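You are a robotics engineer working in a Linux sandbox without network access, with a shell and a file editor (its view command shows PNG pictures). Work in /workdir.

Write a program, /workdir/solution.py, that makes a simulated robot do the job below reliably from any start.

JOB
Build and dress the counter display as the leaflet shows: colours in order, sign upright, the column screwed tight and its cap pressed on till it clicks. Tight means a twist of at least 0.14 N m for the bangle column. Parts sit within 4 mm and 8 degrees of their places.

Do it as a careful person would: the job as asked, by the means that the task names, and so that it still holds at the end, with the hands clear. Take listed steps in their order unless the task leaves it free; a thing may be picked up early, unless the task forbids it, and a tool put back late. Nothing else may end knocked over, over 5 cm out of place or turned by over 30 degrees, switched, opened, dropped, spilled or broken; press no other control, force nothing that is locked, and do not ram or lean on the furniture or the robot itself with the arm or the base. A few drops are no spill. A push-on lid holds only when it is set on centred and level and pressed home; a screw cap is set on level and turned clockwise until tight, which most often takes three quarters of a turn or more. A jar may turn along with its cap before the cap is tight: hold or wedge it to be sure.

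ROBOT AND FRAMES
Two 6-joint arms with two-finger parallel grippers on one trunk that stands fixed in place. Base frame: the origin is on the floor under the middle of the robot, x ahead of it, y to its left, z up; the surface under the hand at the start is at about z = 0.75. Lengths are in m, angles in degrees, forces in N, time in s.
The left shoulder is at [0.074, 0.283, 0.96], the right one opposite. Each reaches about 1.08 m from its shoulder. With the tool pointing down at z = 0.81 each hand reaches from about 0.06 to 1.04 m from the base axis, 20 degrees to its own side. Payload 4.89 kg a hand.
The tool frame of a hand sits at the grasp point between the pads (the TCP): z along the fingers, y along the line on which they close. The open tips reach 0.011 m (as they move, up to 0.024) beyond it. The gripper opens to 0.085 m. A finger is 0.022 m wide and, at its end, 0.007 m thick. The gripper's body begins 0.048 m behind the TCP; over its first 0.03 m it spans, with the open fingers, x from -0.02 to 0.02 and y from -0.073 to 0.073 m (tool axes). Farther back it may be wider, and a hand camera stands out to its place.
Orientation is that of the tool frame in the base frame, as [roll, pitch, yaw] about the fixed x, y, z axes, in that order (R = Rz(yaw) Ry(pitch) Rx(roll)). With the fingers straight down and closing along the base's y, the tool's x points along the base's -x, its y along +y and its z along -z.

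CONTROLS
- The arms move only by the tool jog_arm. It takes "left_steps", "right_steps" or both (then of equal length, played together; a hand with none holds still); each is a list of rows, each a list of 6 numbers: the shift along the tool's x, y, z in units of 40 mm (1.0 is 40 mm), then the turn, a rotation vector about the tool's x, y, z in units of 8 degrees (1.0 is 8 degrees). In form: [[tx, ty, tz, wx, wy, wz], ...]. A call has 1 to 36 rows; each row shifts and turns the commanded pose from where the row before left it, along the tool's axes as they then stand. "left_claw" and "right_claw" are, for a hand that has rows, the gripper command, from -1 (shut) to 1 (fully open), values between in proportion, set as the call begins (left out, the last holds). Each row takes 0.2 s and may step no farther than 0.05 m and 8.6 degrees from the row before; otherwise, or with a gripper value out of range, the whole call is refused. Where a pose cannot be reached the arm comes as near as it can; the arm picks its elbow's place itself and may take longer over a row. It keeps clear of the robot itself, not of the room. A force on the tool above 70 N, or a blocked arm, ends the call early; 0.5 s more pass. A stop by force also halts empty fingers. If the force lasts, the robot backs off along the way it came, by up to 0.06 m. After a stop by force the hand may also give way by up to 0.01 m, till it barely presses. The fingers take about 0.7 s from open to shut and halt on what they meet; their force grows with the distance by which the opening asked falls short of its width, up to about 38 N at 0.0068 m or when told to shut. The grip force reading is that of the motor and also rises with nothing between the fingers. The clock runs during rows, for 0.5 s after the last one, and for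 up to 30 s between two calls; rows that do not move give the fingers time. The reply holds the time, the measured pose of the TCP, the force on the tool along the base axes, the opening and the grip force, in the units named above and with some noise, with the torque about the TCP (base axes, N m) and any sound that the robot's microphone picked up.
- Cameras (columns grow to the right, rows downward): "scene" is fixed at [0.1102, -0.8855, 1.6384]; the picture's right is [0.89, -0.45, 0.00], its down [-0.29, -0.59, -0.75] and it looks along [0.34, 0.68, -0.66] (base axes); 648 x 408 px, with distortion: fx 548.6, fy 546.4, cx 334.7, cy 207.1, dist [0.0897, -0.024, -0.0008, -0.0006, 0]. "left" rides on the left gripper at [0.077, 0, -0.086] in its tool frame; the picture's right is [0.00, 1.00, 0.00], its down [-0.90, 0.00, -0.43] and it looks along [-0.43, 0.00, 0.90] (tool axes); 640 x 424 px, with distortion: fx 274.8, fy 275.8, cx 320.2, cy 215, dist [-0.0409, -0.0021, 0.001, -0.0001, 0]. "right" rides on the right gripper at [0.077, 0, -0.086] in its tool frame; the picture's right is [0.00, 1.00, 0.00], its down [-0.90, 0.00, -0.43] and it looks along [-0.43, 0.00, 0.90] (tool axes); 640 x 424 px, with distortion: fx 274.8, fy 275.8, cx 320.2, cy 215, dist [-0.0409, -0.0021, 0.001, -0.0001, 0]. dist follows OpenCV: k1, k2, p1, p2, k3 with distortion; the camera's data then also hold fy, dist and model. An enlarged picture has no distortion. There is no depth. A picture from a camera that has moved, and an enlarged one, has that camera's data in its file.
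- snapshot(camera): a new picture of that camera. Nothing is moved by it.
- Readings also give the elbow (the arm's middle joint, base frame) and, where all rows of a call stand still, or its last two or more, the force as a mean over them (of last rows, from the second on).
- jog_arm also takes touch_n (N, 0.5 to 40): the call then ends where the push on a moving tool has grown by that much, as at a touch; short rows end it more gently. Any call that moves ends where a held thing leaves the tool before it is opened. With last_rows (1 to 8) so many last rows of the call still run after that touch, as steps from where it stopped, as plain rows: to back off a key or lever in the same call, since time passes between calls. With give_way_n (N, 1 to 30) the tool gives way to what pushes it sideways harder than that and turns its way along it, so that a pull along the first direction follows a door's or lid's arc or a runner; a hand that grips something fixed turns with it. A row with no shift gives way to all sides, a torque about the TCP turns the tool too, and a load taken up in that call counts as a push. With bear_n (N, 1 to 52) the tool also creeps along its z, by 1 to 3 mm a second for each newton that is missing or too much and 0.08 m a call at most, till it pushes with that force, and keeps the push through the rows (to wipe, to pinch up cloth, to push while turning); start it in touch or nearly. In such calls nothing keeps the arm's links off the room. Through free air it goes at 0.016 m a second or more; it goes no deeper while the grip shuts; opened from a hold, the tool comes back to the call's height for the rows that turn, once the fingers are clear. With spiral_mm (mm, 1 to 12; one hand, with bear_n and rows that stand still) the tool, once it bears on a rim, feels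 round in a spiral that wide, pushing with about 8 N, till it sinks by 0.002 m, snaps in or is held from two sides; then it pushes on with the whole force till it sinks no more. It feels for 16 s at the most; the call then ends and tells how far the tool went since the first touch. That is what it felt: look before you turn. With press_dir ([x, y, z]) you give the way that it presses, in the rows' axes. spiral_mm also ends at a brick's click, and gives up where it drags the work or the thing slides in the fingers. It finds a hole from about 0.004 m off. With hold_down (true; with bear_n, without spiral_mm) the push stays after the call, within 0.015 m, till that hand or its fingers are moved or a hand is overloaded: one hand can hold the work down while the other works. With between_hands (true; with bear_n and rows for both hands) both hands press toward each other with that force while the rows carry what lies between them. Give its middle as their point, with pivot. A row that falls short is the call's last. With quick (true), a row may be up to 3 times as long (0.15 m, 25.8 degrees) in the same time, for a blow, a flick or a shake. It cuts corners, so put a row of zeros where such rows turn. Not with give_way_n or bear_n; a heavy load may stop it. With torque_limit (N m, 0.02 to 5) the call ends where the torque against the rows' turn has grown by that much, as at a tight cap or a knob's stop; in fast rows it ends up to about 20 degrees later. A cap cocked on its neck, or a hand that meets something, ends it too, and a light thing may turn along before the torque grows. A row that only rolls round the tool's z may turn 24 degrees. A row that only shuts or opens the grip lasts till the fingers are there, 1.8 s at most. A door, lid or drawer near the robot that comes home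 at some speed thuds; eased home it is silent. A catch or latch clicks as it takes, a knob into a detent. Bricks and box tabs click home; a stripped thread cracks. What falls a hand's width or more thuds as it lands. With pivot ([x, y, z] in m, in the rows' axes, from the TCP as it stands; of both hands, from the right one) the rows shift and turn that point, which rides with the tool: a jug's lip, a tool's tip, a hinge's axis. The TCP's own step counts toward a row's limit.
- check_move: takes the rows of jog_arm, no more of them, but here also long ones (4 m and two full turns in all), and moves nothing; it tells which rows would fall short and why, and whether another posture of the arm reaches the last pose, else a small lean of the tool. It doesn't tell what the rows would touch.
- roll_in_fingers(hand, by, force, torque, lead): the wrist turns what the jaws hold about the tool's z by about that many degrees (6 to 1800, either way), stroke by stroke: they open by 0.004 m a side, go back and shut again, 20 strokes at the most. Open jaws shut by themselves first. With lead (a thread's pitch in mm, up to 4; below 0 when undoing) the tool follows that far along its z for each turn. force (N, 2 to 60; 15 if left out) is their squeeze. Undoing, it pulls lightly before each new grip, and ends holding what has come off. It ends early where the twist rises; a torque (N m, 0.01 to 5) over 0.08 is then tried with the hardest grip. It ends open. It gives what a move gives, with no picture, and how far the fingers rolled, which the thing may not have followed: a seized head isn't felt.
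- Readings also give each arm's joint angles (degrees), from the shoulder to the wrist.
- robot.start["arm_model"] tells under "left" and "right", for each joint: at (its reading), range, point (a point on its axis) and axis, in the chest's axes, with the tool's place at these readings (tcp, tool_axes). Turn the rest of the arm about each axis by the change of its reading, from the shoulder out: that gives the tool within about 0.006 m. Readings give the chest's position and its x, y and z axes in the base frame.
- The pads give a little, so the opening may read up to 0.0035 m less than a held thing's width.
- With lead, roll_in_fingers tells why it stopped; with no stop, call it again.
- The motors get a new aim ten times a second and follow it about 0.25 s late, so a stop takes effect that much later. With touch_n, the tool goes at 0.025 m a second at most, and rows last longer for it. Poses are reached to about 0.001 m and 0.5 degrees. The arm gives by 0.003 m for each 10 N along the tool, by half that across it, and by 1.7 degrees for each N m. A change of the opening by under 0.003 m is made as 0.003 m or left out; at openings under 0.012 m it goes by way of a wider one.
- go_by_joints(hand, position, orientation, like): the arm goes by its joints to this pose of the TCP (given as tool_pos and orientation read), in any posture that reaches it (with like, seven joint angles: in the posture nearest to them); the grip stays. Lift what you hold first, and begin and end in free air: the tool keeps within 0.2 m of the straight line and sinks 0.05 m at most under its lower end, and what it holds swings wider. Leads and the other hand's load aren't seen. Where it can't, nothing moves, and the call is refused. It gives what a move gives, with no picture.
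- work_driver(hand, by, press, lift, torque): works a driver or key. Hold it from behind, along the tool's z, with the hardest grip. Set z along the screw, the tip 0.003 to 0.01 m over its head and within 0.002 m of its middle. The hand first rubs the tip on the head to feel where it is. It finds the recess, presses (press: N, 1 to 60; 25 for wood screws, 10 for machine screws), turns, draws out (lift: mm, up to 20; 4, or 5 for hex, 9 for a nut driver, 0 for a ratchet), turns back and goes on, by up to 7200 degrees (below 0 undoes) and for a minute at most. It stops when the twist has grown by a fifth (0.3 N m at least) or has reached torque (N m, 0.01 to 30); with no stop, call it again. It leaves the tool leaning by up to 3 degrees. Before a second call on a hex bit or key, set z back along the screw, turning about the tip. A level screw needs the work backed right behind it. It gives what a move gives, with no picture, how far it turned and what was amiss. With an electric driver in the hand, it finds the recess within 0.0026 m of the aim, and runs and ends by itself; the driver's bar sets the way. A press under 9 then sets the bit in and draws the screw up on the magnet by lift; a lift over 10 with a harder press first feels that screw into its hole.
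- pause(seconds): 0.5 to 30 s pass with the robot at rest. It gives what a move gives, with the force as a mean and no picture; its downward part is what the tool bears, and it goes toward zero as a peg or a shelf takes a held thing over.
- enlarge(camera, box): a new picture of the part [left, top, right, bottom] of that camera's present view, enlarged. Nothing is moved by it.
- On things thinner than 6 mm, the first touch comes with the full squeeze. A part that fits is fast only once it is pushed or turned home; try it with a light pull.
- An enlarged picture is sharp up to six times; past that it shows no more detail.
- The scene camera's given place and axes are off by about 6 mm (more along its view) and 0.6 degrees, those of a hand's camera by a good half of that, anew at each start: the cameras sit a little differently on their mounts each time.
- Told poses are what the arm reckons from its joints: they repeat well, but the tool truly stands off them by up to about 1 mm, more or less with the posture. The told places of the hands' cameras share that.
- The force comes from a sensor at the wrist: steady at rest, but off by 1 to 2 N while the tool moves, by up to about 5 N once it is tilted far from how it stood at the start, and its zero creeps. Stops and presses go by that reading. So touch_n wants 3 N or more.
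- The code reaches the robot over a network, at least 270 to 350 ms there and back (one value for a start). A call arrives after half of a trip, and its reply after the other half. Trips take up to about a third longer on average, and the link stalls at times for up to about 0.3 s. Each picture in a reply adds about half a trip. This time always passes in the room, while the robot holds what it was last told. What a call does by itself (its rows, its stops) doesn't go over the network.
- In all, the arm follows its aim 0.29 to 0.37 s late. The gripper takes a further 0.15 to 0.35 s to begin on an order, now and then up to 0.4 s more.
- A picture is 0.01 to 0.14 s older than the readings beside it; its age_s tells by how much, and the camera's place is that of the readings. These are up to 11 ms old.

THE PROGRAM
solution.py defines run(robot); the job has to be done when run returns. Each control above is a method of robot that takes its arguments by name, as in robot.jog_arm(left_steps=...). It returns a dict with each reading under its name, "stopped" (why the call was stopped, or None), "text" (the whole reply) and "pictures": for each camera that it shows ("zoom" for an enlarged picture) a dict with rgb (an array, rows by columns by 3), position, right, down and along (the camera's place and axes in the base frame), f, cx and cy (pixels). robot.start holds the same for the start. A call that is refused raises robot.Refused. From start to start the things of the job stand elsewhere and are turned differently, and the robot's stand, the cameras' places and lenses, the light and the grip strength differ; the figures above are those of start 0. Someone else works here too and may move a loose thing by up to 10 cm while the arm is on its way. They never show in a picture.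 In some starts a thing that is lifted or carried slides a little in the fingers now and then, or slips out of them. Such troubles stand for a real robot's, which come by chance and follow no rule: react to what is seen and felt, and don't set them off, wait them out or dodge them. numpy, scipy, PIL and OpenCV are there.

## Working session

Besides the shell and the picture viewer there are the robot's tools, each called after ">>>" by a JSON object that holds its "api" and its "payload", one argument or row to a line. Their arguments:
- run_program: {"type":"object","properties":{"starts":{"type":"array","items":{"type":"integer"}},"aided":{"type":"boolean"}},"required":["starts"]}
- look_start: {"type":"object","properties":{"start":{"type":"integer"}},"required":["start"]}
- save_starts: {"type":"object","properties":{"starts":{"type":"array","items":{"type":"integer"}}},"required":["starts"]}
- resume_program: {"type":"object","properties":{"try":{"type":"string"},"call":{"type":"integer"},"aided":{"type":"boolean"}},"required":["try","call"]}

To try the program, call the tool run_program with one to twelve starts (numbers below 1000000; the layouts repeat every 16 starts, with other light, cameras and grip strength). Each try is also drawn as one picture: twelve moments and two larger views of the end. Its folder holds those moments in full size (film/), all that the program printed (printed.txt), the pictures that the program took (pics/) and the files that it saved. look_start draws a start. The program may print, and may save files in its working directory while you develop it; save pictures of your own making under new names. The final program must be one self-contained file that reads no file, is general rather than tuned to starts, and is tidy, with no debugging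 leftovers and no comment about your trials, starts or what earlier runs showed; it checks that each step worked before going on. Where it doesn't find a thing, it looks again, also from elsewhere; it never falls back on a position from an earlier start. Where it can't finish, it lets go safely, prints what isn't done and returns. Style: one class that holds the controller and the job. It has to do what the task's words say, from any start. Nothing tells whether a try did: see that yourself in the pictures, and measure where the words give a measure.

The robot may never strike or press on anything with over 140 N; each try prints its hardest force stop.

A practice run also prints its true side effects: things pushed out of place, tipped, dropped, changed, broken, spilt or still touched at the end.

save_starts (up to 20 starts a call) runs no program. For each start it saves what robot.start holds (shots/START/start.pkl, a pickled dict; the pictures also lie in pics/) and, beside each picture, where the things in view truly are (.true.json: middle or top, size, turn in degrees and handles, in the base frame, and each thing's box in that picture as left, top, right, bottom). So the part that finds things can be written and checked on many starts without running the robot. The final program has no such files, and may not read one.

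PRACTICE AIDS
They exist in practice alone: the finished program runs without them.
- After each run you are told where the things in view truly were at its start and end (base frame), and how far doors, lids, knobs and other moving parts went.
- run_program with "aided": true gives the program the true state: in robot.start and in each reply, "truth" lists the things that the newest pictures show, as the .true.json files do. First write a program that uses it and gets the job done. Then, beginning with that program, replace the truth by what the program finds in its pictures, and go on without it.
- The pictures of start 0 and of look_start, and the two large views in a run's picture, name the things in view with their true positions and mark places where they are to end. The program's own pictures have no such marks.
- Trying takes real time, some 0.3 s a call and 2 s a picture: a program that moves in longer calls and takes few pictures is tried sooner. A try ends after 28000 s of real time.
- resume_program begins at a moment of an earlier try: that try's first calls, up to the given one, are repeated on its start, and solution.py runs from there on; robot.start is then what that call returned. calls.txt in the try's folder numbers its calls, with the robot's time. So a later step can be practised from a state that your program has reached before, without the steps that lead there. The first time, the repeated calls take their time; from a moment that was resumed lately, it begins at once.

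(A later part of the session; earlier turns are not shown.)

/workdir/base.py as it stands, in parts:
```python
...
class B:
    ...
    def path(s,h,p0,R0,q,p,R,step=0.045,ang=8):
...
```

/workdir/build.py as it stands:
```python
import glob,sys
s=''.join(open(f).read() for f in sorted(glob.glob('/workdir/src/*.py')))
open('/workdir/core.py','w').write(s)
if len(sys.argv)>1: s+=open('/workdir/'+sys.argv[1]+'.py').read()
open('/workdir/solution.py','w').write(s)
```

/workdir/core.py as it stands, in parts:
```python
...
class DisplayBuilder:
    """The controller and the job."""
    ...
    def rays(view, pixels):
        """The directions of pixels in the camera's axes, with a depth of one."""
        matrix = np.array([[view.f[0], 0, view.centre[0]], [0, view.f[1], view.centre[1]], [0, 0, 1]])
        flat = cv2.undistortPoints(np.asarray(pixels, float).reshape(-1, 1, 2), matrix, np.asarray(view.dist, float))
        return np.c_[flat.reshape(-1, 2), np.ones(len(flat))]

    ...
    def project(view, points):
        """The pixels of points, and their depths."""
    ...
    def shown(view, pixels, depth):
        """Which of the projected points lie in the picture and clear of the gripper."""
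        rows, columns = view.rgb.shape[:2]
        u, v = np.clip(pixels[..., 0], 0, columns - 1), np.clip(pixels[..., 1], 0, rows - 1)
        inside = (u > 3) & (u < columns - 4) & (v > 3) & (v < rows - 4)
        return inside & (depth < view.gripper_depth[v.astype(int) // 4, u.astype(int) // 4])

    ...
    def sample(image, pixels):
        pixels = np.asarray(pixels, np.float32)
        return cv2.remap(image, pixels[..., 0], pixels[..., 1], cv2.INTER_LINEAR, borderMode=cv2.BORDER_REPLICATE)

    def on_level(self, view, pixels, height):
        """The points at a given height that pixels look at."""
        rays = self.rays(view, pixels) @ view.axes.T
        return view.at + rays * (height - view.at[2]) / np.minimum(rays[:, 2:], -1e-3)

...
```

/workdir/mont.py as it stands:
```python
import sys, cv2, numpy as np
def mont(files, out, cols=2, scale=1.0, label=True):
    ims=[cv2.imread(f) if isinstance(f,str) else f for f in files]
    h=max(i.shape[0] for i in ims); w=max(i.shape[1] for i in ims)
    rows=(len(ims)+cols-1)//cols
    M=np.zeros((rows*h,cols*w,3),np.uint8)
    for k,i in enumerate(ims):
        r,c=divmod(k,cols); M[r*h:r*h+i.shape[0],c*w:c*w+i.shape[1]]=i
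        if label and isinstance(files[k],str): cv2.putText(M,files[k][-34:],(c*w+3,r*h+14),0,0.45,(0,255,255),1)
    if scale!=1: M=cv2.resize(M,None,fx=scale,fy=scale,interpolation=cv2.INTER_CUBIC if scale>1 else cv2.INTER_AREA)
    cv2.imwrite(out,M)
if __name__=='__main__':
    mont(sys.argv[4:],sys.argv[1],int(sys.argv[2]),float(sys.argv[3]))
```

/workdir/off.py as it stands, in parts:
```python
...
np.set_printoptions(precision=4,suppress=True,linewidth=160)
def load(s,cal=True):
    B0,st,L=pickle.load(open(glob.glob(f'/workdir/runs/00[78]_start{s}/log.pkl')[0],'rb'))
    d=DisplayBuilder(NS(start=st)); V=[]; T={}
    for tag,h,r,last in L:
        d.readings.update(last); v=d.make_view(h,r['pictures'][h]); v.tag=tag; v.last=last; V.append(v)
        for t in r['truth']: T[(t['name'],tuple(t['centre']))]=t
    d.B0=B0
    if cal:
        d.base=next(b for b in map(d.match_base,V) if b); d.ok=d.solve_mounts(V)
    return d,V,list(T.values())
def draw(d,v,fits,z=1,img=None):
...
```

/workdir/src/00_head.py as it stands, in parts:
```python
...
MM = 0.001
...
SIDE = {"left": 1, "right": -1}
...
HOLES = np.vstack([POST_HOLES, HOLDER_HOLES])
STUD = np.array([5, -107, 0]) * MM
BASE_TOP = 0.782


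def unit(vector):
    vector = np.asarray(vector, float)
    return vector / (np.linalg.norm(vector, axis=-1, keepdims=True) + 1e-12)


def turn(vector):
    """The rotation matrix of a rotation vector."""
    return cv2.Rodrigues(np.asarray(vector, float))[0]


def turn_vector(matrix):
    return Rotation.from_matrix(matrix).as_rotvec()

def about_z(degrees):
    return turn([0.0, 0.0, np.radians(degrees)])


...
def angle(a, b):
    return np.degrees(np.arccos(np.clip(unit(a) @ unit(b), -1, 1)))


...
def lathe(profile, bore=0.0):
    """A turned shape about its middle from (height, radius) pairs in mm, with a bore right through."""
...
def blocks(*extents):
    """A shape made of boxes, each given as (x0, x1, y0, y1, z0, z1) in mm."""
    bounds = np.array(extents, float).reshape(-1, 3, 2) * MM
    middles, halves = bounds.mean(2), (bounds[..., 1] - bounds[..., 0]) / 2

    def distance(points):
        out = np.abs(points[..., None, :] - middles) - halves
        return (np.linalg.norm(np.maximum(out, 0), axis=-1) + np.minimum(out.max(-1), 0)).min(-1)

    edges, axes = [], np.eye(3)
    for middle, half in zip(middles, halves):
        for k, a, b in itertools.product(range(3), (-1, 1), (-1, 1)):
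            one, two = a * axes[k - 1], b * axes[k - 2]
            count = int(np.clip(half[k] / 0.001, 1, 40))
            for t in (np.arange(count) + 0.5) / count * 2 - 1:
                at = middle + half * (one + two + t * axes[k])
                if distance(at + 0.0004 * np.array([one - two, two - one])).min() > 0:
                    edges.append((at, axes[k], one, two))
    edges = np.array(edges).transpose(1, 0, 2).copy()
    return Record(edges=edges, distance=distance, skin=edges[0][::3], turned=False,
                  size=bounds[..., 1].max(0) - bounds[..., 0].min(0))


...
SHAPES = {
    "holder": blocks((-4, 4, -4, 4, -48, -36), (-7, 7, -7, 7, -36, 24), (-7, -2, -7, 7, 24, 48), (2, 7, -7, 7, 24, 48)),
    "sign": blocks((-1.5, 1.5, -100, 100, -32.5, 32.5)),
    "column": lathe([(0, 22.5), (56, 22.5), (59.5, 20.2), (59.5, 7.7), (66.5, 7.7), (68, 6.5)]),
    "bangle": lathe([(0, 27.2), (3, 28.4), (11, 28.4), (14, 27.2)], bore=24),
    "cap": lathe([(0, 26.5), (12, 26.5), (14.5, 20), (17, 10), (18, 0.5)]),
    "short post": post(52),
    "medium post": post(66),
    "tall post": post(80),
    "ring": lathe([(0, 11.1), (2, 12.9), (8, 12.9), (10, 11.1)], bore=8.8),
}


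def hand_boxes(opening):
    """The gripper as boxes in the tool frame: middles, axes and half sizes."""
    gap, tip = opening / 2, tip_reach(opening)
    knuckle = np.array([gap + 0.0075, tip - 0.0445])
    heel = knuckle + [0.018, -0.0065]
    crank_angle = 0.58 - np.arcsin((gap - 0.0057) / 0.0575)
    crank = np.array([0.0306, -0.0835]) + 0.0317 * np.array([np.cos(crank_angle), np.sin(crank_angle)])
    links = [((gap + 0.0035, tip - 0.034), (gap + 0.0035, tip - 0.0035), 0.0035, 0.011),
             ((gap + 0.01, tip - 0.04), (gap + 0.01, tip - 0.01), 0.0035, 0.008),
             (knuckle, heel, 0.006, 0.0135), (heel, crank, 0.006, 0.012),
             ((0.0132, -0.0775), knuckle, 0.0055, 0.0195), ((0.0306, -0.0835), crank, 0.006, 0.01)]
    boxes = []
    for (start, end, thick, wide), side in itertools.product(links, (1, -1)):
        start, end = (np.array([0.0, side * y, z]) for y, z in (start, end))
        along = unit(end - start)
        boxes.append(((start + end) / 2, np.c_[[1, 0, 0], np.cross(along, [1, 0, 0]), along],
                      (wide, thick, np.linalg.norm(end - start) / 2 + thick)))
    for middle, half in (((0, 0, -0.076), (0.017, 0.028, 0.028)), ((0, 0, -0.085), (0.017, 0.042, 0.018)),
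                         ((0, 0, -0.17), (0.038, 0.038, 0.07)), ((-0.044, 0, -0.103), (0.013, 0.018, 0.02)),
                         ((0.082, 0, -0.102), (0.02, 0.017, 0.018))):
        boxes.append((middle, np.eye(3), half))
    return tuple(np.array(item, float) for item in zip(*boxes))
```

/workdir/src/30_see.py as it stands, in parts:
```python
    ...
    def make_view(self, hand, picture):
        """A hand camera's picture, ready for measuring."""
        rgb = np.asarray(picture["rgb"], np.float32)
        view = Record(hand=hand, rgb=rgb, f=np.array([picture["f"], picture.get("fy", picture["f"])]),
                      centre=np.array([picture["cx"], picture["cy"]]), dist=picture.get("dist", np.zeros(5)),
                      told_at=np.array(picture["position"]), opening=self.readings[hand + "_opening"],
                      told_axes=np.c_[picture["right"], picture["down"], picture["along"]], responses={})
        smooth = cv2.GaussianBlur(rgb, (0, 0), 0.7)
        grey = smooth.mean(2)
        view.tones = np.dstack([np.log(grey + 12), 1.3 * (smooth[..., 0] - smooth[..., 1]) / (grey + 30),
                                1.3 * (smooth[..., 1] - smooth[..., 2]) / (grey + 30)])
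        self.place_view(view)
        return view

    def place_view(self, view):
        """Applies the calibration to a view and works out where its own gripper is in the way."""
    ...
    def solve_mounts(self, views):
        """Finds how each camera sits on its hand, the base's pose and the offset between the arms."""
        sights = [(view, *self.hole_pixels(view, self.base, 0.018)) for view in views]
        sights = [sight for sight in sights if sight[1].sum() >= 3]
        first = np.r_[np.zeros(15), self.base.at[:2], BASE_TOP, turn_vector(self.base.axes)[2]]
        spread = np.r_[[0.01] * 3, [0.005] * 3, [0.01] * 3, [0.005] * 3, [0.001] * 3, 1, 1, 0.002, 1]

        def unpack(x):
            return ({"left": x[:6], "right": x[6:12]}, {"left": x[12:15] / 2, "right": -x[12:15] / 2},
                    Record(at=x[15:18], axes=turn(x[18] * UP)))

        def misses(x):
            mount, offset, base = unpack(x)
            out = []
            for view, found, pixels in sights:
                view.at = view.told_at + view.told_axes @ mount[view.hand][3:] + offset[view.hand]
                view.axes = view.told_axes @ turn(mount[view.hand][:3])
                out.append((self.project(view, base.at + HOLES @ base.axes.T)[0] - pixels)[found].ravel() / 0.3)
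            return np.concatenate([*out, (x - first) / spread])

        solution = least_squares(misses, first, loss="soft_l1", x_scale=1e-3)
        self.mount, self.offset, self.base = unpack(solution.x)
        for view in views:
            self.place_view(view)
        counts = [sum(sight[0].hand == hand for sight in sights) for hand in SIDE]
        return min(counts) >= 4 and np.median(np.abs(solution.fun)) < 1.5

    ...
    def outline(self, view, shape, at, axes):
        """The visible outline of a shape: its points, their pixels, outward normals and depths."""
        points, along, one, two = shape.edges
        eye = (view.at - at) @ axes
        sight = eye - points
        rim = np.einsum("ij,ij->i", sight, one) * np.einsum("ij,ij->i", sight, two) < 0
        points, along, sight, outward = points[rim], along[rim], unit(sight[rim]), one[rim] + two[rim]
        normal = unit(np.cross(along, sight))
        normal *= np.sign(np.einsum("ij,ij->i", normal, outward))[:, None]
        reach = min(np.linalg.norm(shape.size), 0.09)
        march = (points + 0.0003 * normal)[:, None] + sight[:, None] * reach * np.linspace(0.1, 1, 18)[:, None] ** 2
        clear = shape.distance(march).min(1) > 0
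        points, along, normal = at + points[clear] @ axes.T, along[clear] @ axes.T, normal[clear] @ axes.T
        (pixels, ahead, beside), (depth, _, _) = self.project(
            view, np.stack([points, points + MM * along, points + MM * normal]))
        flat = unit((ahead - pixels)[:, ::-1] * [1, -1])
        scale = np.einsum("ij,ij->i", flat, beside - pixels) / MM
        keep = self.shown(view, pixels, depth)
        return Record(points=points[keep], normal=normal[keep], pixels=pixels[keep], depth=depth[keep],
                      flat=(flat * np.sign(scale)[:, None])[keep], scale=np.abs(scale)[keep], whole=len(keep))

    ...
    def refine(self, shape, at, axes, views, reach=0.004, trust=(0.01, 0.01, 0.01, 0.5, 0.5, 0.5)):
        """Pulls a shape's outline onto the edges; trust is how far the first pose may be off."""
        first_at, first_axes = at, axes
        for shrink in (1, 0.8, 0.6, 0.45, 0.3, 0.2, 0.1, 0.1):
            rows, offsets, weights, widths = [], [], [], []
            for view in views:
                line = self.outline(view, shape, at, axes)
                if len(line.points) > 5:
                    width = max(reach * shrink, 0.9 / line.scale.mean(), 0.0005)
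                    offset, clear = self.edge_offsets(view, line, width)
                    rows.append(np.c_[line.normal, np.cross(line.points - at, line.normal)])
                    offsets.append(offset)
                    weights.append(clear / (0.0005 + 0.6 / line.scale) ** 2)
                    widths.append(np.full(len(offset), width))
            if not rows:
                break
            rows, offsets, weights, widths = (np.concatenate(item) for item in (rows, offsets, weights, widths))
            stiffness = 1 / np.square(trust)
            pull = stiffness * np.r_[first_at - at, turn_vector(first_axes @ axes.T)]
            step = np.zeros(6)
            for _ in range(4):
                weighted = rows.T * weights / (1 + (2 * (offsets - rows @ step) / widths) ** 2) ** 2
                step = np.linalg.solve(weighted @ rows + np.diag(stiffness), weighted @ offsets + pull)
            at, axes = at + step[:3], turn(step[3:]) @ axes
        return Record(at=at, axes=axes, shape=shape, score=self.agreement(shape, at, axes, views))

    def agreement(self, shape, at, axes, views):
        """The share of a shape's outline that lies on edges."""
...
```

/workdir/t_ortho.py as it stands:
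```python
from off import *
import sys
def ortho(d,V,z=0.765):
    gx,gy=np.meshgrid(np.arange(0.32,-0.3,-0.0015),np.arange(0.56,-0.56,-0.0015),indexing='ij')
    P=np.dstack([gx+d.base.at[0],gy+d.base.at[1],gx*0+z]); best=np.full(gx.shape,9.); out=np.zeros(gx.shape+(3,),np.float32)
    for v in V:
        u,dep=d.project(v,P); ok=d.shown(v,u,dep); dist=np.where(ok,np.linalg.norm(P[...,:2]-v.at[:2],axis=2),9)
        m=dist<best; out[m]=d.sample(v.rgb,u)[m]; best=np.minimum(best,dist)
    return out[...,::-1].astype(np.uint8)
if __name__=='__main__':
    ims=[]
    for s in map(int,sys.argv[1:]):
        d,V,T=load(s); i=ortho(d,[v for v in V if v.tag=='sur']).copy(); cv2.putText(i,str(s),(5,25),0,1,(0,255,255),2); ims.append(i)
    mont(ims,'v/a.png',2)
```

View /workdir/v/a.png

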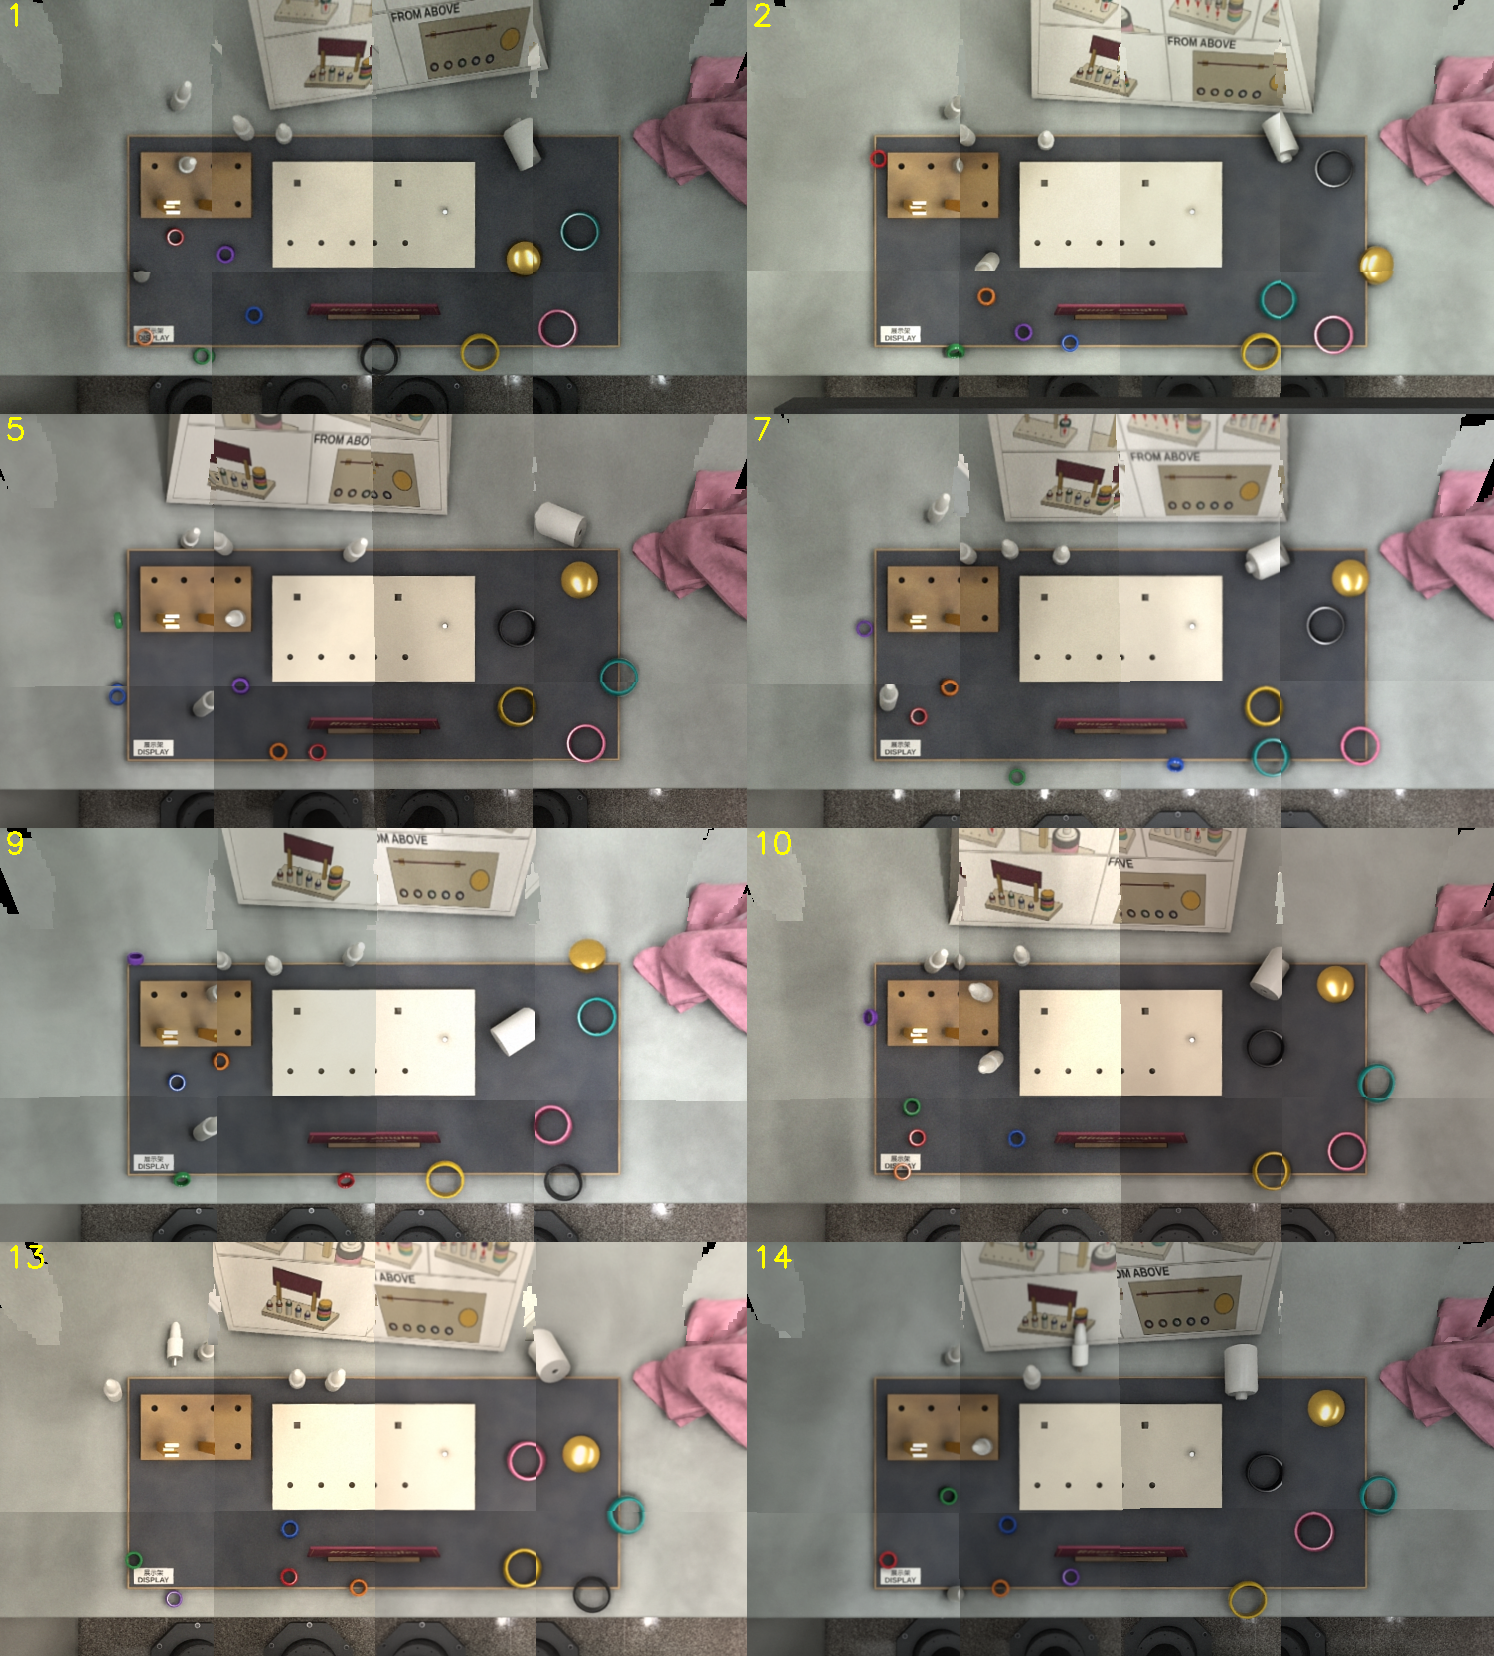

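```bash
cd /workdir && cat > mkcache.py <<'E'
from off import *
C={}
for s in range(16):
    d,V,T=load(s); C[s]=(d.mount,d.offset,d.base)
pickle.dump(C,open('cal.pkl','wb'))
E
python3 mkcache.py && python3 - <<'E'
s=open('/workdir/off.py').read()
s=s.replace("    d=DisplayBuilder(NS(start=st)); V=[]; T={}\n","    d=DisplayBuilder(NS(start=st)); V=[]; T={}\n    if cal==2: d.mount,d.offset,d.base=pickle.load(open('/workdir/cal.pkl','rb'))[s]\n").replace("    if cal:\n","    if cal==1:\n").replace("def load(s,cal=True)","def load(s,cal=2)")
open('/workdir/off.py','w').write(s)
E
python3 - <<'E'
import sys; sys.path.insert(0,'/workdir')
from off import *
def hs(c):
    r,g,b=c.T; v=np.c_[r-(g+b)/2,(g-b)*0.866]/(c.max(1,keepdims=True)+10); return np.degrees(np.arctan2(v[:,1],v[:,0])),np.hypot(*v.T)
allc=[]
for s in range(16):
    d,V,T=load(s); o=[]
    for v in V:
        P=d.base.at+np.array([[x,y,0] for x in(-0.06,0,0.065) for y in(-0.13,-0.07,0,0.06,0.1)]); u,dep=d.project(v,P); ok=d.shown(v,u,dep)
        if ok.sum()>2: o.append(np.median(d.sample(v.rgb,u[None])[0][ok],0))
    o=np.array(o); 
    if s%2==0: print(s,o.mean(1).round().astype(int),o[0].round(),o[-1].round())
    for t in T:
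        if 'resin' in t['name'] and t['tilt']%180==0:
            r=0.011 if 'ring' in t['name'] else 0.0262
            P=np.array(t['centre'])+np.array([[r*np.cos(a),r*np.sin(a),t['size'][2]/2-0.001] for a in np.arange(24)*np.pi/12]); c=[]
            for v in V:
                u,dep=d.project(v,P); ok=d.shown(v,u,dep); c+=list(d.sample(v.rgb,u[None])[0][ok])
            c=np.array(c); h,sa=hs(c); k=sa>=np.median(sa); allc.append(('ring' in t['name'],np.median((h[k]+60)%360-60),np.percentile(sa,25),np.median(sa),np.median(c.mean(1))/o.mean()))
A=np.array(allc)
for ring in (1,0):
    a=A[A[:,0]==ring]; a=a[a[:,1].argsort()]; 
    for g in np.split(a,np.nonzero(np.diff(a[:,1])>10)[0]+1): print(ring,len(g),g.min(0)[1:].round(2),g.max(0)[1:].round(2))
E
```

```text
0 [198 201 215 187 212 180 198 178 183 196 196 213 196 190 183 186 186 191] [213. 202. 179.] [208. 192. 173.]
2 [240 222 219 242 251 226 226 203 203 247 241 228 242 245 234 243 239 242] [248. 247. 224.] [252. 252. 223.]
4 [207 201 191 197 203 169 169 181 172 218 235 231 222 223 195 215 213 202] [224. 212. 185.] [225. 204. 176.]
6 [224 220 208 214 222 215 211 220 208 225 205 219 235 250 215 232 199 222] [237. 230. 204.] [232. 228. 205.]
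8 [236 241 227 235 225 199 225 201 199 250 254 252 252 254 243 254 252 243] [243. 239. 227.] [254. 247. 227.]
10 [198 199 194 189 204 169 187 181 164 229 239 243 235 246 216 224 204 223] [220. 199. 174.] [244. 224. 199.]
12 [192 186 189 190 198 167 173 169 168 203 237 220 201 203 175 192 171 188] [212. 197. 167.] [200. 195. 170.]
14 [175 180 167 181 184 161 165 155 165 213 184 190 186 186 168 180 168 168] [186. 179. 161.] [178. 171. 155.]
1 15 [-4.48  0.35  0.44  0.35] [-0.2   0.61  0.63  0.48]
1 14 [22.91  0.33  0.44  0.51] [26.3   0.54  0.58  0.66]
1 11 [128.08   0.16   0.3    0.38] [135.91   0.4    0.44   0.52]
1 14 [221.86   0.4    0.51   0.43] [224.46   0.56   0.58   0.48]
1 13 [265.57   0.17   0.35   0.46] [277.45   0.4    0.43   0.58]
0 11 [-21.55   0.17   0.25   0.69] [-14.47   0.34   0.37   0.87]
0 1 [14.06  0.04  0.06  0.23] [14.06  0.04  0.06  0.23]
0 1 [27.2   0.01  0.03  0.26] [27.2   0.01  0.03  0.26]
0 11 [43.74  0.46  0.52  0.64] [49.71  0.55  0.59  0.8 ]
0 1 [81.16  0.02  0.03  0.3 ] [81.16  0.02  0.03  0.3 ]
0 10 [175.97   0.33   0.44   0.51] [180.25   0.52   0.55   0.61]
```

```bash
cd /workdir && python3 - <<'E'
from off import *
ims=[]
for s in (5,13):
    d,V,T=load(s)
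    for k in (4,13):
        v=V[k]; i=np.ascontiguousarray(v.rgb[::-1,::-1,::-1]).astype(np.uint8); ims.append(cv2.resize(i,None,fx=1.5,fy=1.5,interpolation=cv2.INTER_CUBIC))
mont(ims,'v/a.png',2)
E
```

```text
(no output)
```

View /workdir/v/a.png

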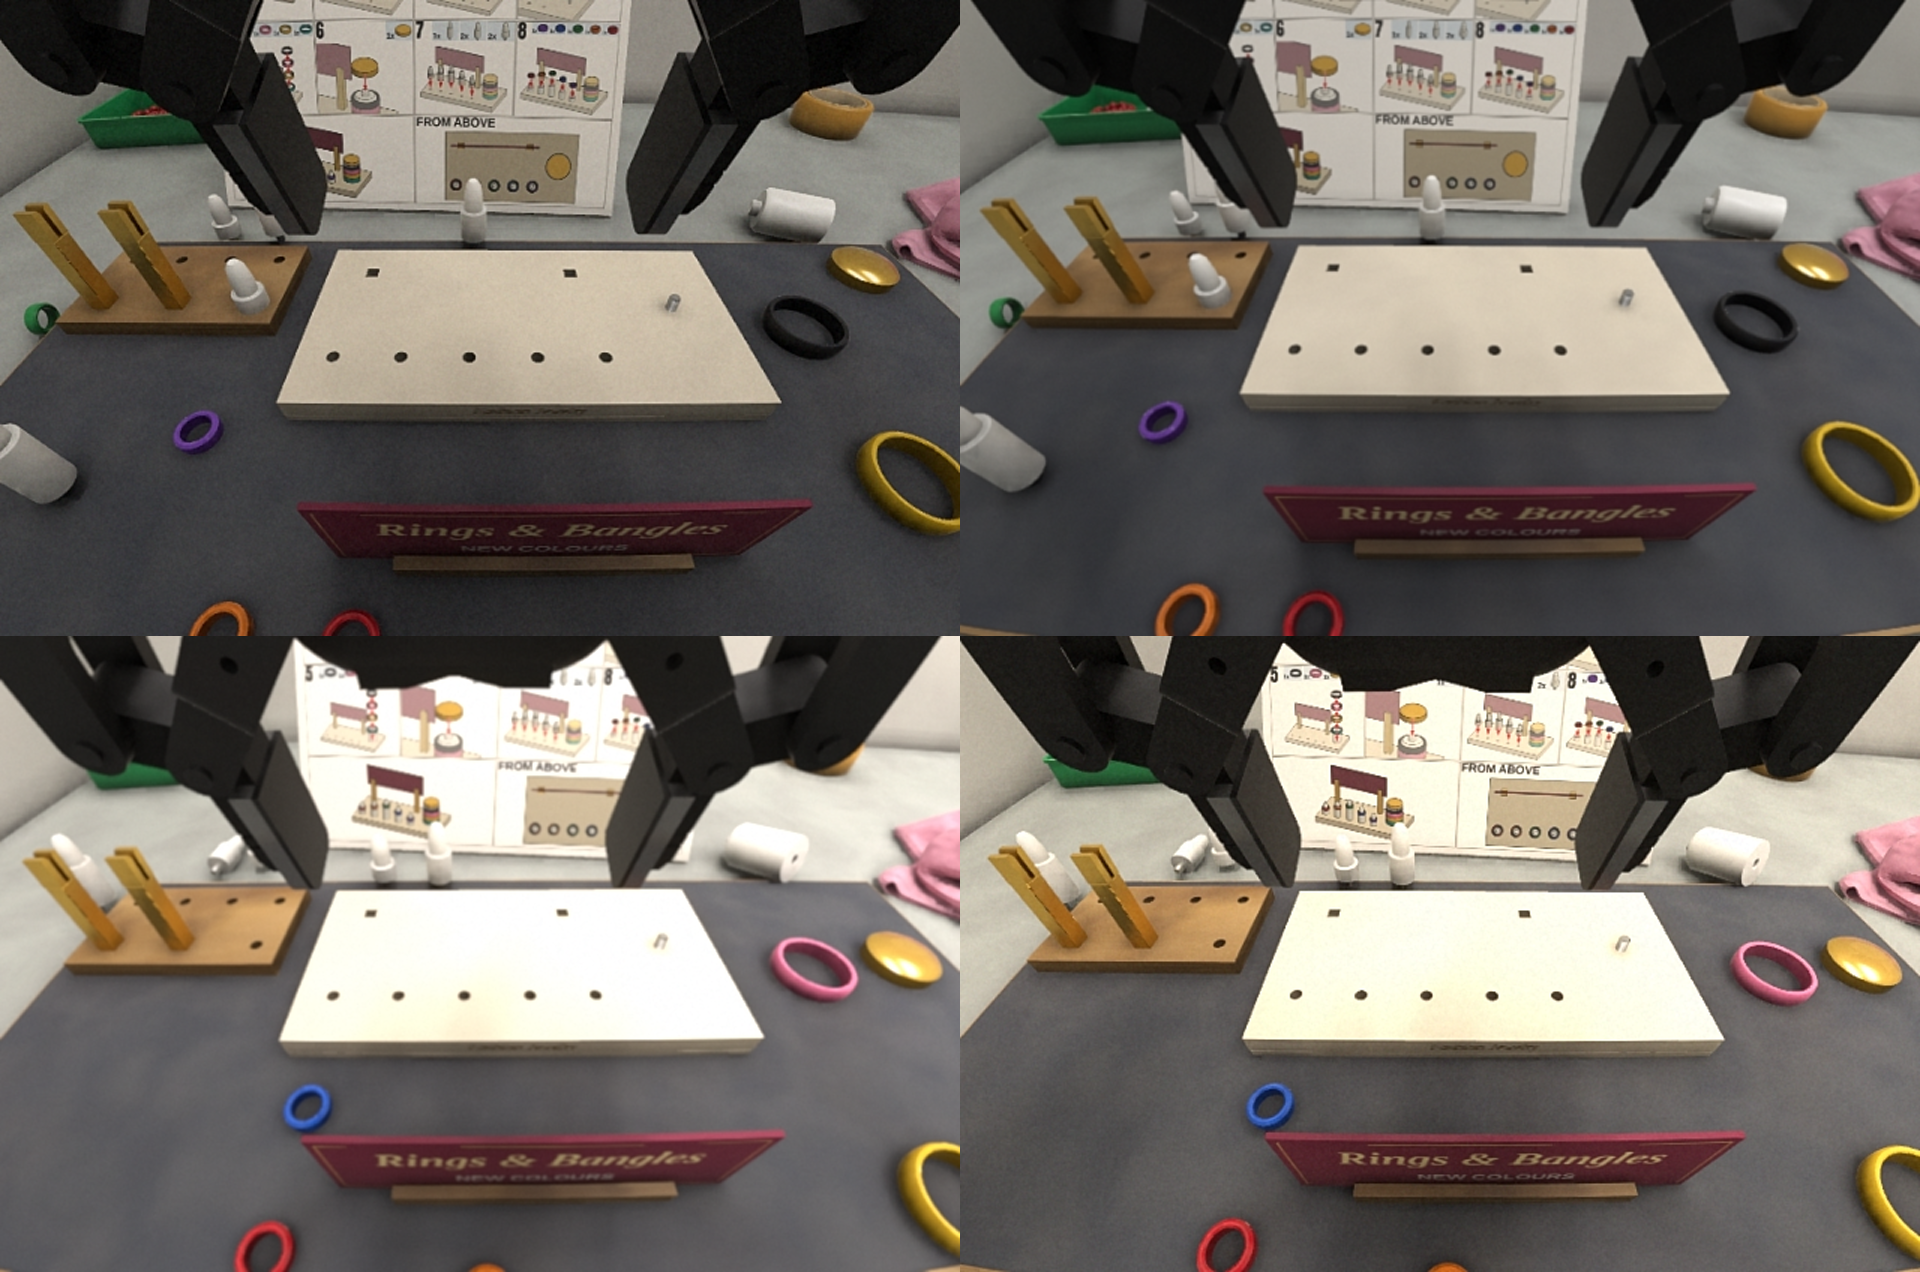

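```bash
cd /workdir && python3 - <<'E'
from off import *
d,V,T=load(5)
def px(U,Vv,k): return [639-((U-960*(k%2)+0.5)/1.5-0.5),423-((Vv-636*(k//2)+0.5)/1.5-0.5)]
def lv(v,pts,k,z=0.75): return (d.on_level(v,np.array([px(a,b,k) for a,b in pts]),z)-d.base.at)*1e3
print('leaf',lv(V[4],[(226,208),(613,215)],0),lv(V[13],[(1181,207),(1568,212)],1))
print('wall',lv(V[4],[(0,190),(70,148)],0),lv(V[13],[(960,182),(1030,142)],1),lv(V[13],[(1850,100),(1915,103)],1),lv(V[4],[(880,108),(950,111)],0))
# right edge of leaflet as plane
v=V[13]; r=d.rays(v,np.array([px(1568,212,1),px(1585,0,1)]))@v.axes.T; n=np.cross(*r); a,b=d.on_level(v,np.array([px(1181,207,1),px(1568,212,1)]),0.75); e=unit(np.cross(n,b-a)); print(e,np.linalg.norm(b-a))
v=V[13]; r=d.rays(v,np.array([px(1181,207,1),px(1187,150,1)]))@v.axes.T; n=np.cross(*r); e=unit(np.cross(n,b-a)); print(e)
st=pickle.load(open('shots/5/start.pkl','rb')); print(st['arm_model']['left']); print(st.keys())
ims=[]
for s in (5,13,2):
    ims.append(cv2.imread(f'shots/{s}/pics/000_scene.png') if glob.glob(f'shots/{s}/pics/000_scene.png') else None)
mont(ims,'v/a.png',3)
E
```

```text
leaf [[ 195.8268  313.6136  -31.2506]
 [ 181.6378 -115.1528  -31.2506]] [[ 190.9873  319.5644  -31.2506]
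 [ 181.7843 -113.6615  -31.2506]]
wall [[251.1138 647.8174 -31.2506]
 [373.9371 638.5919 -31.2506]] [[264.1644 663.866  -31.2506]
 [384.8724 649.3584 -31.2506]] [[ 612.9349 -777.8192  -31.2506]
 [ 627.3288 -941.5731  -31.2506]] [[ 568.5394 -711.7784  -31.2506]
 [ 580.3705 -873.6626  -31.2506]]
[ 0.5036 -0.0107  0.8639] 0.43332356548714196
[-0.7807  0.0166 -0.6247]
{'at': [-12.82, 14.58, 0.0, 90.08, 104.66, 89.98, -12.85], 'range': [[-170.0, 170.0], [-95.0, 112.0], [0.0, 0.0], [2.0, 164.0], [-66.0, 273.0], [-170.0, 170.0], [-175.0, 175.0]], 'point': [[0.06, 0.42, 0.0], [0.0906, 0.2854, 0.0], [0.0906, 0.2854, 0.0], [0.1659, 0.4369, 0.4113], [0.5357, 0.5211, 0.3121], [0.5639, 0.3972, 0.3121], [0.6614, 0.4194, 0.2121]], 'axis': [[0.0, 0.0, -1.0], [-0.2219, 0.9751, 0.0], [0.0, 0.0, 0.0], [-0.2219, 0.9751, 0.0], [0.2219, -0.9751, 0.0], [0.9751, 0.2219, 0.0], [-0.0001, 0.0004, 1.0]], 'slides': [False, False, False, False, False, False, False], 'tcp': [0.6614, 0.4193, 0.07], 'tool_axes': [[-1.0, 0.0005, -0.0001], [0.0005, 1.0, -0.0004], [0.0001, -0.0004, -1.0]]}
dict_keys(['stopped', 'text', 'time_s', 'left_tool_pos', 'left_orientation', 'left_force', 'left_moment', 'left_opening', 'left_gripper_force', 'left_joint angles', 'left_elbow', 'right_tool_pos', 'right_orientation', 'right_force', 'right_moment', 'right_opening', 'right_gripper_force', 'right_joint angles', 'right_elbow', 'chest position', 'chest axes', 'pictures', 'arm_model'])
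```

View /workdir/v/a.png

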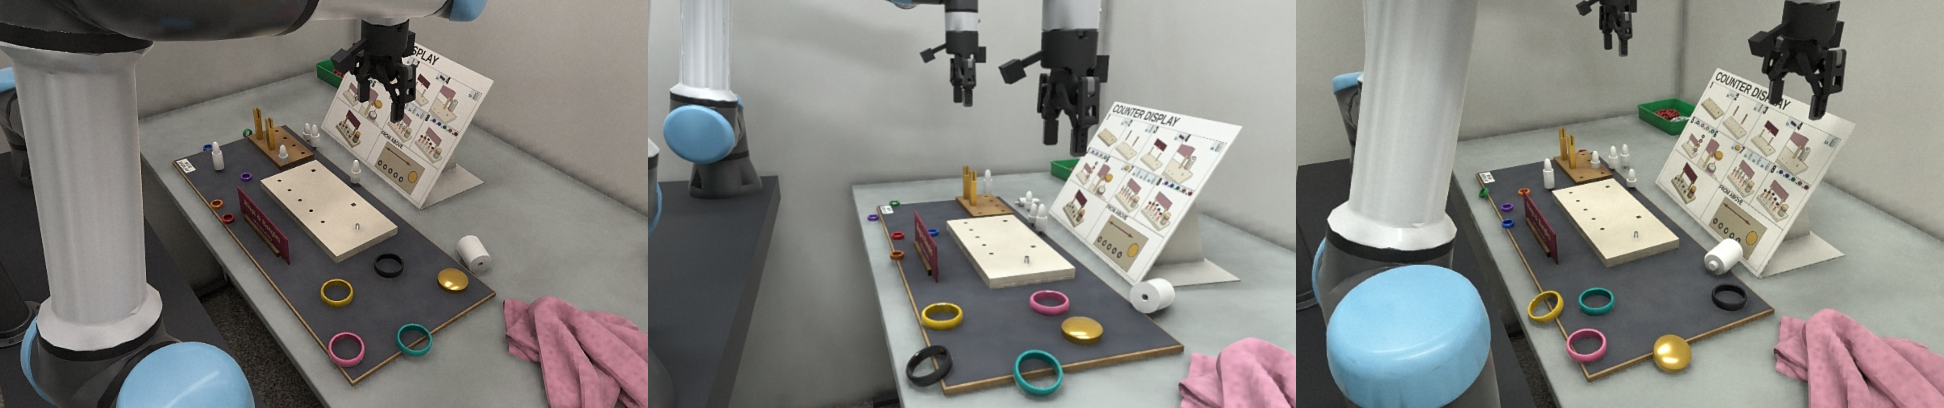

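```bash
cd /workdir && python3 - <<'E'
s=open('src/00_head.py').read()
s=s.replace('''BASE_TOP = 0.782
''','''BASE_TOP = 0.782
TABLE_TOP = 0.75

# Places on the work board, from the same point.
RACK_HOLES = np.array([[x, y, -6] for x, ys in ((15, (201, 260, 320)), (70, (201, 244, 287, 330))) for y in ys]) * MM
SIGN_STAND = np.array([-150, 0, -20]) * MM
BENCH = np.array([[-250, 300], [-520, 520]]) * MM

# What the leaflet shows: bangles from the bottom up, posts and rings from left to right.
BANGLES = ("teal", "yellow", "pink", "black")
POSTS = ("short post", "medium post", "tall post", "medium post", "short post")
RINGS = ("red", "orange", "green", "blue", "purple")
HUES = {"red": -2, "orange": 24, "gold": 40, "yellow": 46, "green": 132, "teal": 178, "blue": 223,
        "purple": 271, "pink": -18, "wine": -16}
''')
s=s.replace('''    "ring": lathe([(0, 11.1), (2, 12.9), (8, 12.9), (10, 11.1)], bore=8.8),
}
''','''    "ring": lathe([(0, 11.1), (2, 12.9), (8, 12.9), (10, 11.1)], bore=8.8),
    "base": blocks((-75, 75, -150, 150, -20, 0), (1, 9, -111, -103, 0, 12)),
    "board": blocks((-200, 120, -370, 370, -32, -20), (-5, 90, 183, 350, -20, -6),
                    (-159.5, -153.5, -70, 70, -20, -10), (-146.5, -140.5, -70, 70, -20, -10)),
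    "leaflet": blocks((-1, 1, -215, 215, -160, 160)),
}


def attitudes(tilts, step, spins=(0,)):
    """Axes for each tilt from upright, towards all sides in steps of so many degrees."""
    return [about_z(yaw) @ turn([0.0, np.radians(tilt), 0.0]) @ about_z(spin)
            for tilt in tilts for yaw in (range(0, 360, step) if tilt % 180 else [0]) for spin in spins]


# How each kind of thing may rest.
RESTS = {
    "holder": attitudes([0], 0, range(0, 180, 15)) + attitudes([80, 90, 100], 10, [0, 90]),
    "sign": attitudes([0], 0, range(0, 180, 5)) + attitudes([90], 5),
    "column": attitudes([0, 75, 90, 105, 180], 12),
    "bangle": attitudes([0, 12, 24, 90], 30),
    "cap": attitudes([0, 12, 24, 180], 30),
    "ring": attitudes([0, 22, 45, 68, 90], 30),
    "leaflet": [about_z(yaw) @ turn([0.0, np.radians(30), 0.0]) for yaw in np.arange(-15, 15.1, 1.5)],
    **dict.fromkeys(POSTS, attitudes([0, 57, 75, 90, 110], 15)),
}
''')
s=s.replace('''    return Record(edges=edges, distance=distance, skin=edges[0][::3], turned=False,
                  size=bounds[..., 1].max(0) - bounds[..., 0].min(0))''','''    return Record(edges=edges, distance=distance, skin=edges[0][::3], turned=False, bounds=bounds,
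                  size=bounds[..., 1].max(0) - bounds[..., 0].min(0))''')
open('src/00_head.py','w').write(s)
s=open('src/30_see.py').read()
s=s.replace("told_axes=np.c_[picture[\"right\"], picture[\"down\"], picture[\"along\"]], responses={})","told_axes=np.c_[picture[\"right\"], picture[\"down\"], picture[\"along\"]], maps={})")
s=s.replace("        keep = self.shown(view, pixels, depth)\n        return Record(points=points[keep]","        keep = self.shown(view, pixels, depth) & (points[:, 2] > self.ground(points) - 0.003)\n        return Record(points=points[keep]")
open('src/30_see.py','w').write(s)
E
cat > src/40_find.py <<'E'

    # ------------------------------------------------------------------ finding the parts

    def map_ground(self):
        """Draws the heights of the table, the board and the base into a map with a cell per millimetre."""
        self.map_corner = self.board.at[:2] - 0.8
        self.heights = np.full((1600, 1600), TABLE_TOP, np.float32)

        def cells(thing, points):
            return np.round(((thing.at + points @ thing.axes.T)[..., :2] - self.map_corner) / MM).astype(np.int32)

        for thing, shape, holes in ((self.board, SHAPES["board"], RACK_HOLES), (self.base, SHAPES["base"], HOLES)):
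            for across, along, (_, top) in shape.bounds:
                corners = np.c_[across[[0, 1, 1, 0]], along[[0, 0, 1, 1]], np.zeros(4)]
                cv2.fillConvexPoly(self.heights, cells(thing, corners), BASE_TOP + top)
            for hole in holes:
                cv2.circle(self.heights, cells(thing, hole).tolist(), 7, BASE_TOP + hole[2] - 0.012, -1)

    def ground(self, points):
        """The height of the fixed things under points."""
        cells = np.clip((points[..., :2] - self.map_corner) / MM + 0.5, 0, 1599).astype(int)
        return self.heights[cells[..., 1], cells[..., 0]]

    def resting_height(self, shape, places, axes):
        """How high the middle of a shape lies when it rests on the ground at these places."""
        skin = shape.skin @ axes.T
        skin = skin[skin[:, 2] < skin[:, 2].min() + 0.033]
        return (self.ground(places[..., None, :2] + skin[:, :2]) - skin[:, 2]).max(-1)

    def colour_map(self, view, colour):
        """How much each pixel looks like a colour, from 0 to 1."""
        if colour not in view.maps:
            red, green, blue = cv2.split(cv2.GaussianBlur(view.rgb, (0, 0), 0.7))
            brightest = np.maximum(np.maximum(red, green), blue)
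            chroma = (red - (green + blue) / 2 + 0.866j * (green - blue)) / (brightest + 10)
            level = brightest / self.white[view.hand]
            if colour == "white":
                like = np.clip((0.3 - np.abs(chroma)) / 0.1, 0, 1) * np.clip((level - 0.33) / 0.15, 0, 1)
            elif colour == "black":
                like = np.clip((0.27 - level) / 0.1, 0, 1) * np.clip((0.3 - np.abs(chroma)) / 0.1, 0, 1)
            else:
                off = np.degrees(np.angle(chroma * np.exp(-1j * np.radians(HUES[colour]))))
                like = np.clip((np.abs(chroma) - 0.14) / 0.2, 0, 1) * np.exp(-(off / 15) ** 4)
            view.maps[colour] = like.astype(np.float32)
        return view.maps[colour]

    @staticmethod
    def edge_map(view, blur):
        """The direction of the edges near each pixel, as a vector of the doubled angle."""
        if blur not in view.maps:
            tones = cv2.GaussianBlur(view.tones, (0, 0), blur / 3)
            across, down = (cv2.Sobel(tones, cv2.CV_32F, k, 1 - k) * (blur + 2) / 24 for k in (1, 0))
            doubled = np.dstack([(across**2 - down**2).sum(2), (2 * across * down).sum(2)])
            doubled /= (across**2 + down**2).sum(2, keepdims=True) + 0.02**2
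            view.maps[blur] = cv2.GaussianBlur(doubled, (0, 0), blur * 0.8)
        return view.maps[blur]

    def best_views(self, views, at, count):
        """The views that show a point largest."""
        sights = [(view, *self.project(view, at)) for view in views]
        sights = [(view.f[0] / depth, view) for view, pixel, depth in sights if self.shown(view, pixel, depth)]
        return [view for _, view in sorted(sights, key=lambda sight: -sight[0])[:count]]

    def seeds(self, kind, colour, views):
        """Places where something of a colour stands out from its surroundings in all views."""
        size = SHAPES[kind].size
        grid = np.stack(np.meshgrid(*(np.arange(low, high, 0.002) for low, high in BENCH), indexing="ij"), -1)
        strength = 0
        for rise in (0.012, 0.03, 0.05)[:1 + 2 * int(size[2] > 0.04)]:
            points = self.board.at + np.dstack([grid, np.full(grid.shape[:2], TABLE_TOP - BASE_TOP + rise)]) @ self.board.axes.T
            total, count = 0, 0
            for view in views:
                if "contrast" not in view.maps:
                    ground = cv2.medianBlur(view.rgb.astype(np.uint8), 51).astype(np.float32)
                    view.maps["contrast"] = np.clip(np.abs(view.rgb - ground).max(2) / (0.2 * ground.mean(2) + 5) - 0.15, 0, 1)
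                pixels, depth = self.project(view, points)
                weight = self.shown(view, pixels, depth) / np.maximum(depth, 0.15) ** 3 / 64
                total += weight * np.sqrt(self.sample(view.maps["contrast"] * self.colour_map(view, colour), pixels))
                count += weight
            strength = np.maximum(strength, (total / (count + 0.1)) ** 2)
        strength = cv2.GaussianBlur(strength, (0, 0), min(size[1], 0.06) / 0.002 / 2.5)
        peaks = np.argwhere((strength == ndimage.maximum_filter(strength, 15)) & (strength > 0.12 * strength.max()))
        return points[tuple(peaks[np.argsort(-strength[tuple(peaks.T)])].T)]

    def search(self, kind, colour, seed, views, count=3):
        """The poses near a seed in which a resting part explains the pictures best."""
        shape, steps = SHAPES[kind], np.arange(-12, 13) * 0.002
        places = seed + np.array([[x, y, 0] for x in steps for y in steps])
        views, found = self.best_views(views, seed, 4), []
        for axes in RESTS[kind]:
            places[:, 2] = self.resting_height(shape, places, axes)
            middle = np.r_[seed[:2], np.median(places[:, 2])]
            edges, tint, total = 0, 0, 8
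            for view in views:
                line = self.outline(view, shape, middle, axes)
                if len(line.points) > 5:
                    some = slice(None, None, len(line.points) // 50 + 1)
                    flat, scale = line.flat[some], line.scale.mean()
                    pixels = line.pixels[some] + (self.project(view, places)[0] - self.project(view, middle)[0])[:, None]
                    doubled = np.c_[flat[:, 0] ** 2 - flat[:, 1] ** 2, 2 * flat[:, 0] * flat[:, 1]]
                    response = self.sample(self.edge_map(view, max(1, round(scale * 0.0012))), pixels)
                    edges += response.reshape(len(places), -1) @ doubled.ravel() * some.step
                    tint += self.sample(self.colour_map(view, colour), pixels - flat * scale * 0.0018).sum(1) * some.step
                    total += len(line.points)
            score = np.maximum(edges / total, 0) * (0.2 + tint / total)
            found.append((np.max(score), places[np.argmax(score)].copy(), axes))
        found.sort(key=lambda item: -item[0])
        return found[:count]

    def rate(self, part, views):
        """How well a part in its pose explains the pictures, by its edges and its colour."""
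        lines = [(view, self.outline(view, part.shape, part.at, part.axes)) for view in views]
        tints = [self.sample(self.colour_map(view, part.colour), [line.pixels - line.flat * line.scale[:, None] * 0.0018])[0]
                 for view, line in lines if len(line.points)]
        tint = np.concatenate(tints).mean() if tints else 0.0
        return self.agreement(part.shape, part.at, part.axes, views) * min(1.0, tint / 0.4), tint

    def candidates(self, kind, colour, seeds, views):
        """Fitted poses of a kind of part near the seeds, the best first."""
        coarse = sorted((item for seed in seeds for item in self.search(kind, colour, seed, views)), key=lambda item: -item[0])
        found = []
        for score, at, axes in coarse:
            if score > 0.4 * coarse[0][0]:
                near = self.best_views(views, at, 7)
                part = self.refine(SHAPES[kind], at, axes, near)
                part.kind, part.colour, part.coarse = kind, colour, score
                part.score, part.tint = self.rate(part, near)
                found.append(part)
        return sorted(found, key=lambda part: -part.score)
E
python3 - <<'E'
s=open('/workdir/src/30_see.py').read()
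s=s.replace('''        for view in views:
            self.place_view(view)
        counts =''','''        for view in views:
            self.place_view(view)
        counts =''')
s=s.replace("return Record(at=at, axes=axes, shape=shape, score=self.agreement(shape, at, axes, views))","return Record(at=at, axes=axes, shape=shape)")
open('/workdir/src/30_see.py','w').write(s)
s=open('/workdir/off.py').read()
s=s.replace("    return d,V,list(T.values())","""    if cal:
        d.board=NS(at=d.base.at.copy(),axes=d.base.axes.copy()); d.map_ground()
        d.white={}
        for h in SIDE:
            o=[]
            for v in V:
                u,dep=d.project(v,d.base.at+(HOLES+[0.02,0,0])@d.base.axes.T)
                if v.hand==h: o+=list(d.sample(v.rgb,u[None])[0][d.shown(v,u,dep)].max(1))
            d.white[h]=np.median(o)
    return d,V,list(T.values())""")
open('/workdir/off.py','w').write(s)
E
python3 build.py; cat > t_seed.py <<'E'
from off import *
from t_ortho import ortho
import sys
ims=[]
for s in map(int,sys.argv[1:]):
    d,V,T=load(s); i=ortho(d,[v for v in V if v.tag=='sur']).copy(); t=time.time()
    for kind,col in [('ring',c) for c in RINGS]+[('bangle',c) for c in BANGLES]+[('cap','gold'),('medium post','white'),('column','white')]:
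        S=d.seeds(kind,col,V)
        for k,p in enumerate(S[:20 if 'post' in kind else 3]):
            q=p-d.base.at; u=(int((0.56-q[1])/0.0015),int((0.32-q[0])/0.0015)); c=(0,0,255) if 'post' in kind else (0,255,255)
            cv2.circle(i,u,2,c,-1); cv2.putText(i,('' if 'post' in kind else 'C' if kind=='column' else col[:3])+str(k),(u[0]+4,u[1]),0,0.4,c,1)
    print(time.time()-t); ims.append(i)
mont(ims,'v/a.png',2,1.25)
E
python3 t_seed.py 1 5 13 14
```

```text
8.14184856414795
7.564849376678467
7.493246078491211
8.189093112945557
```

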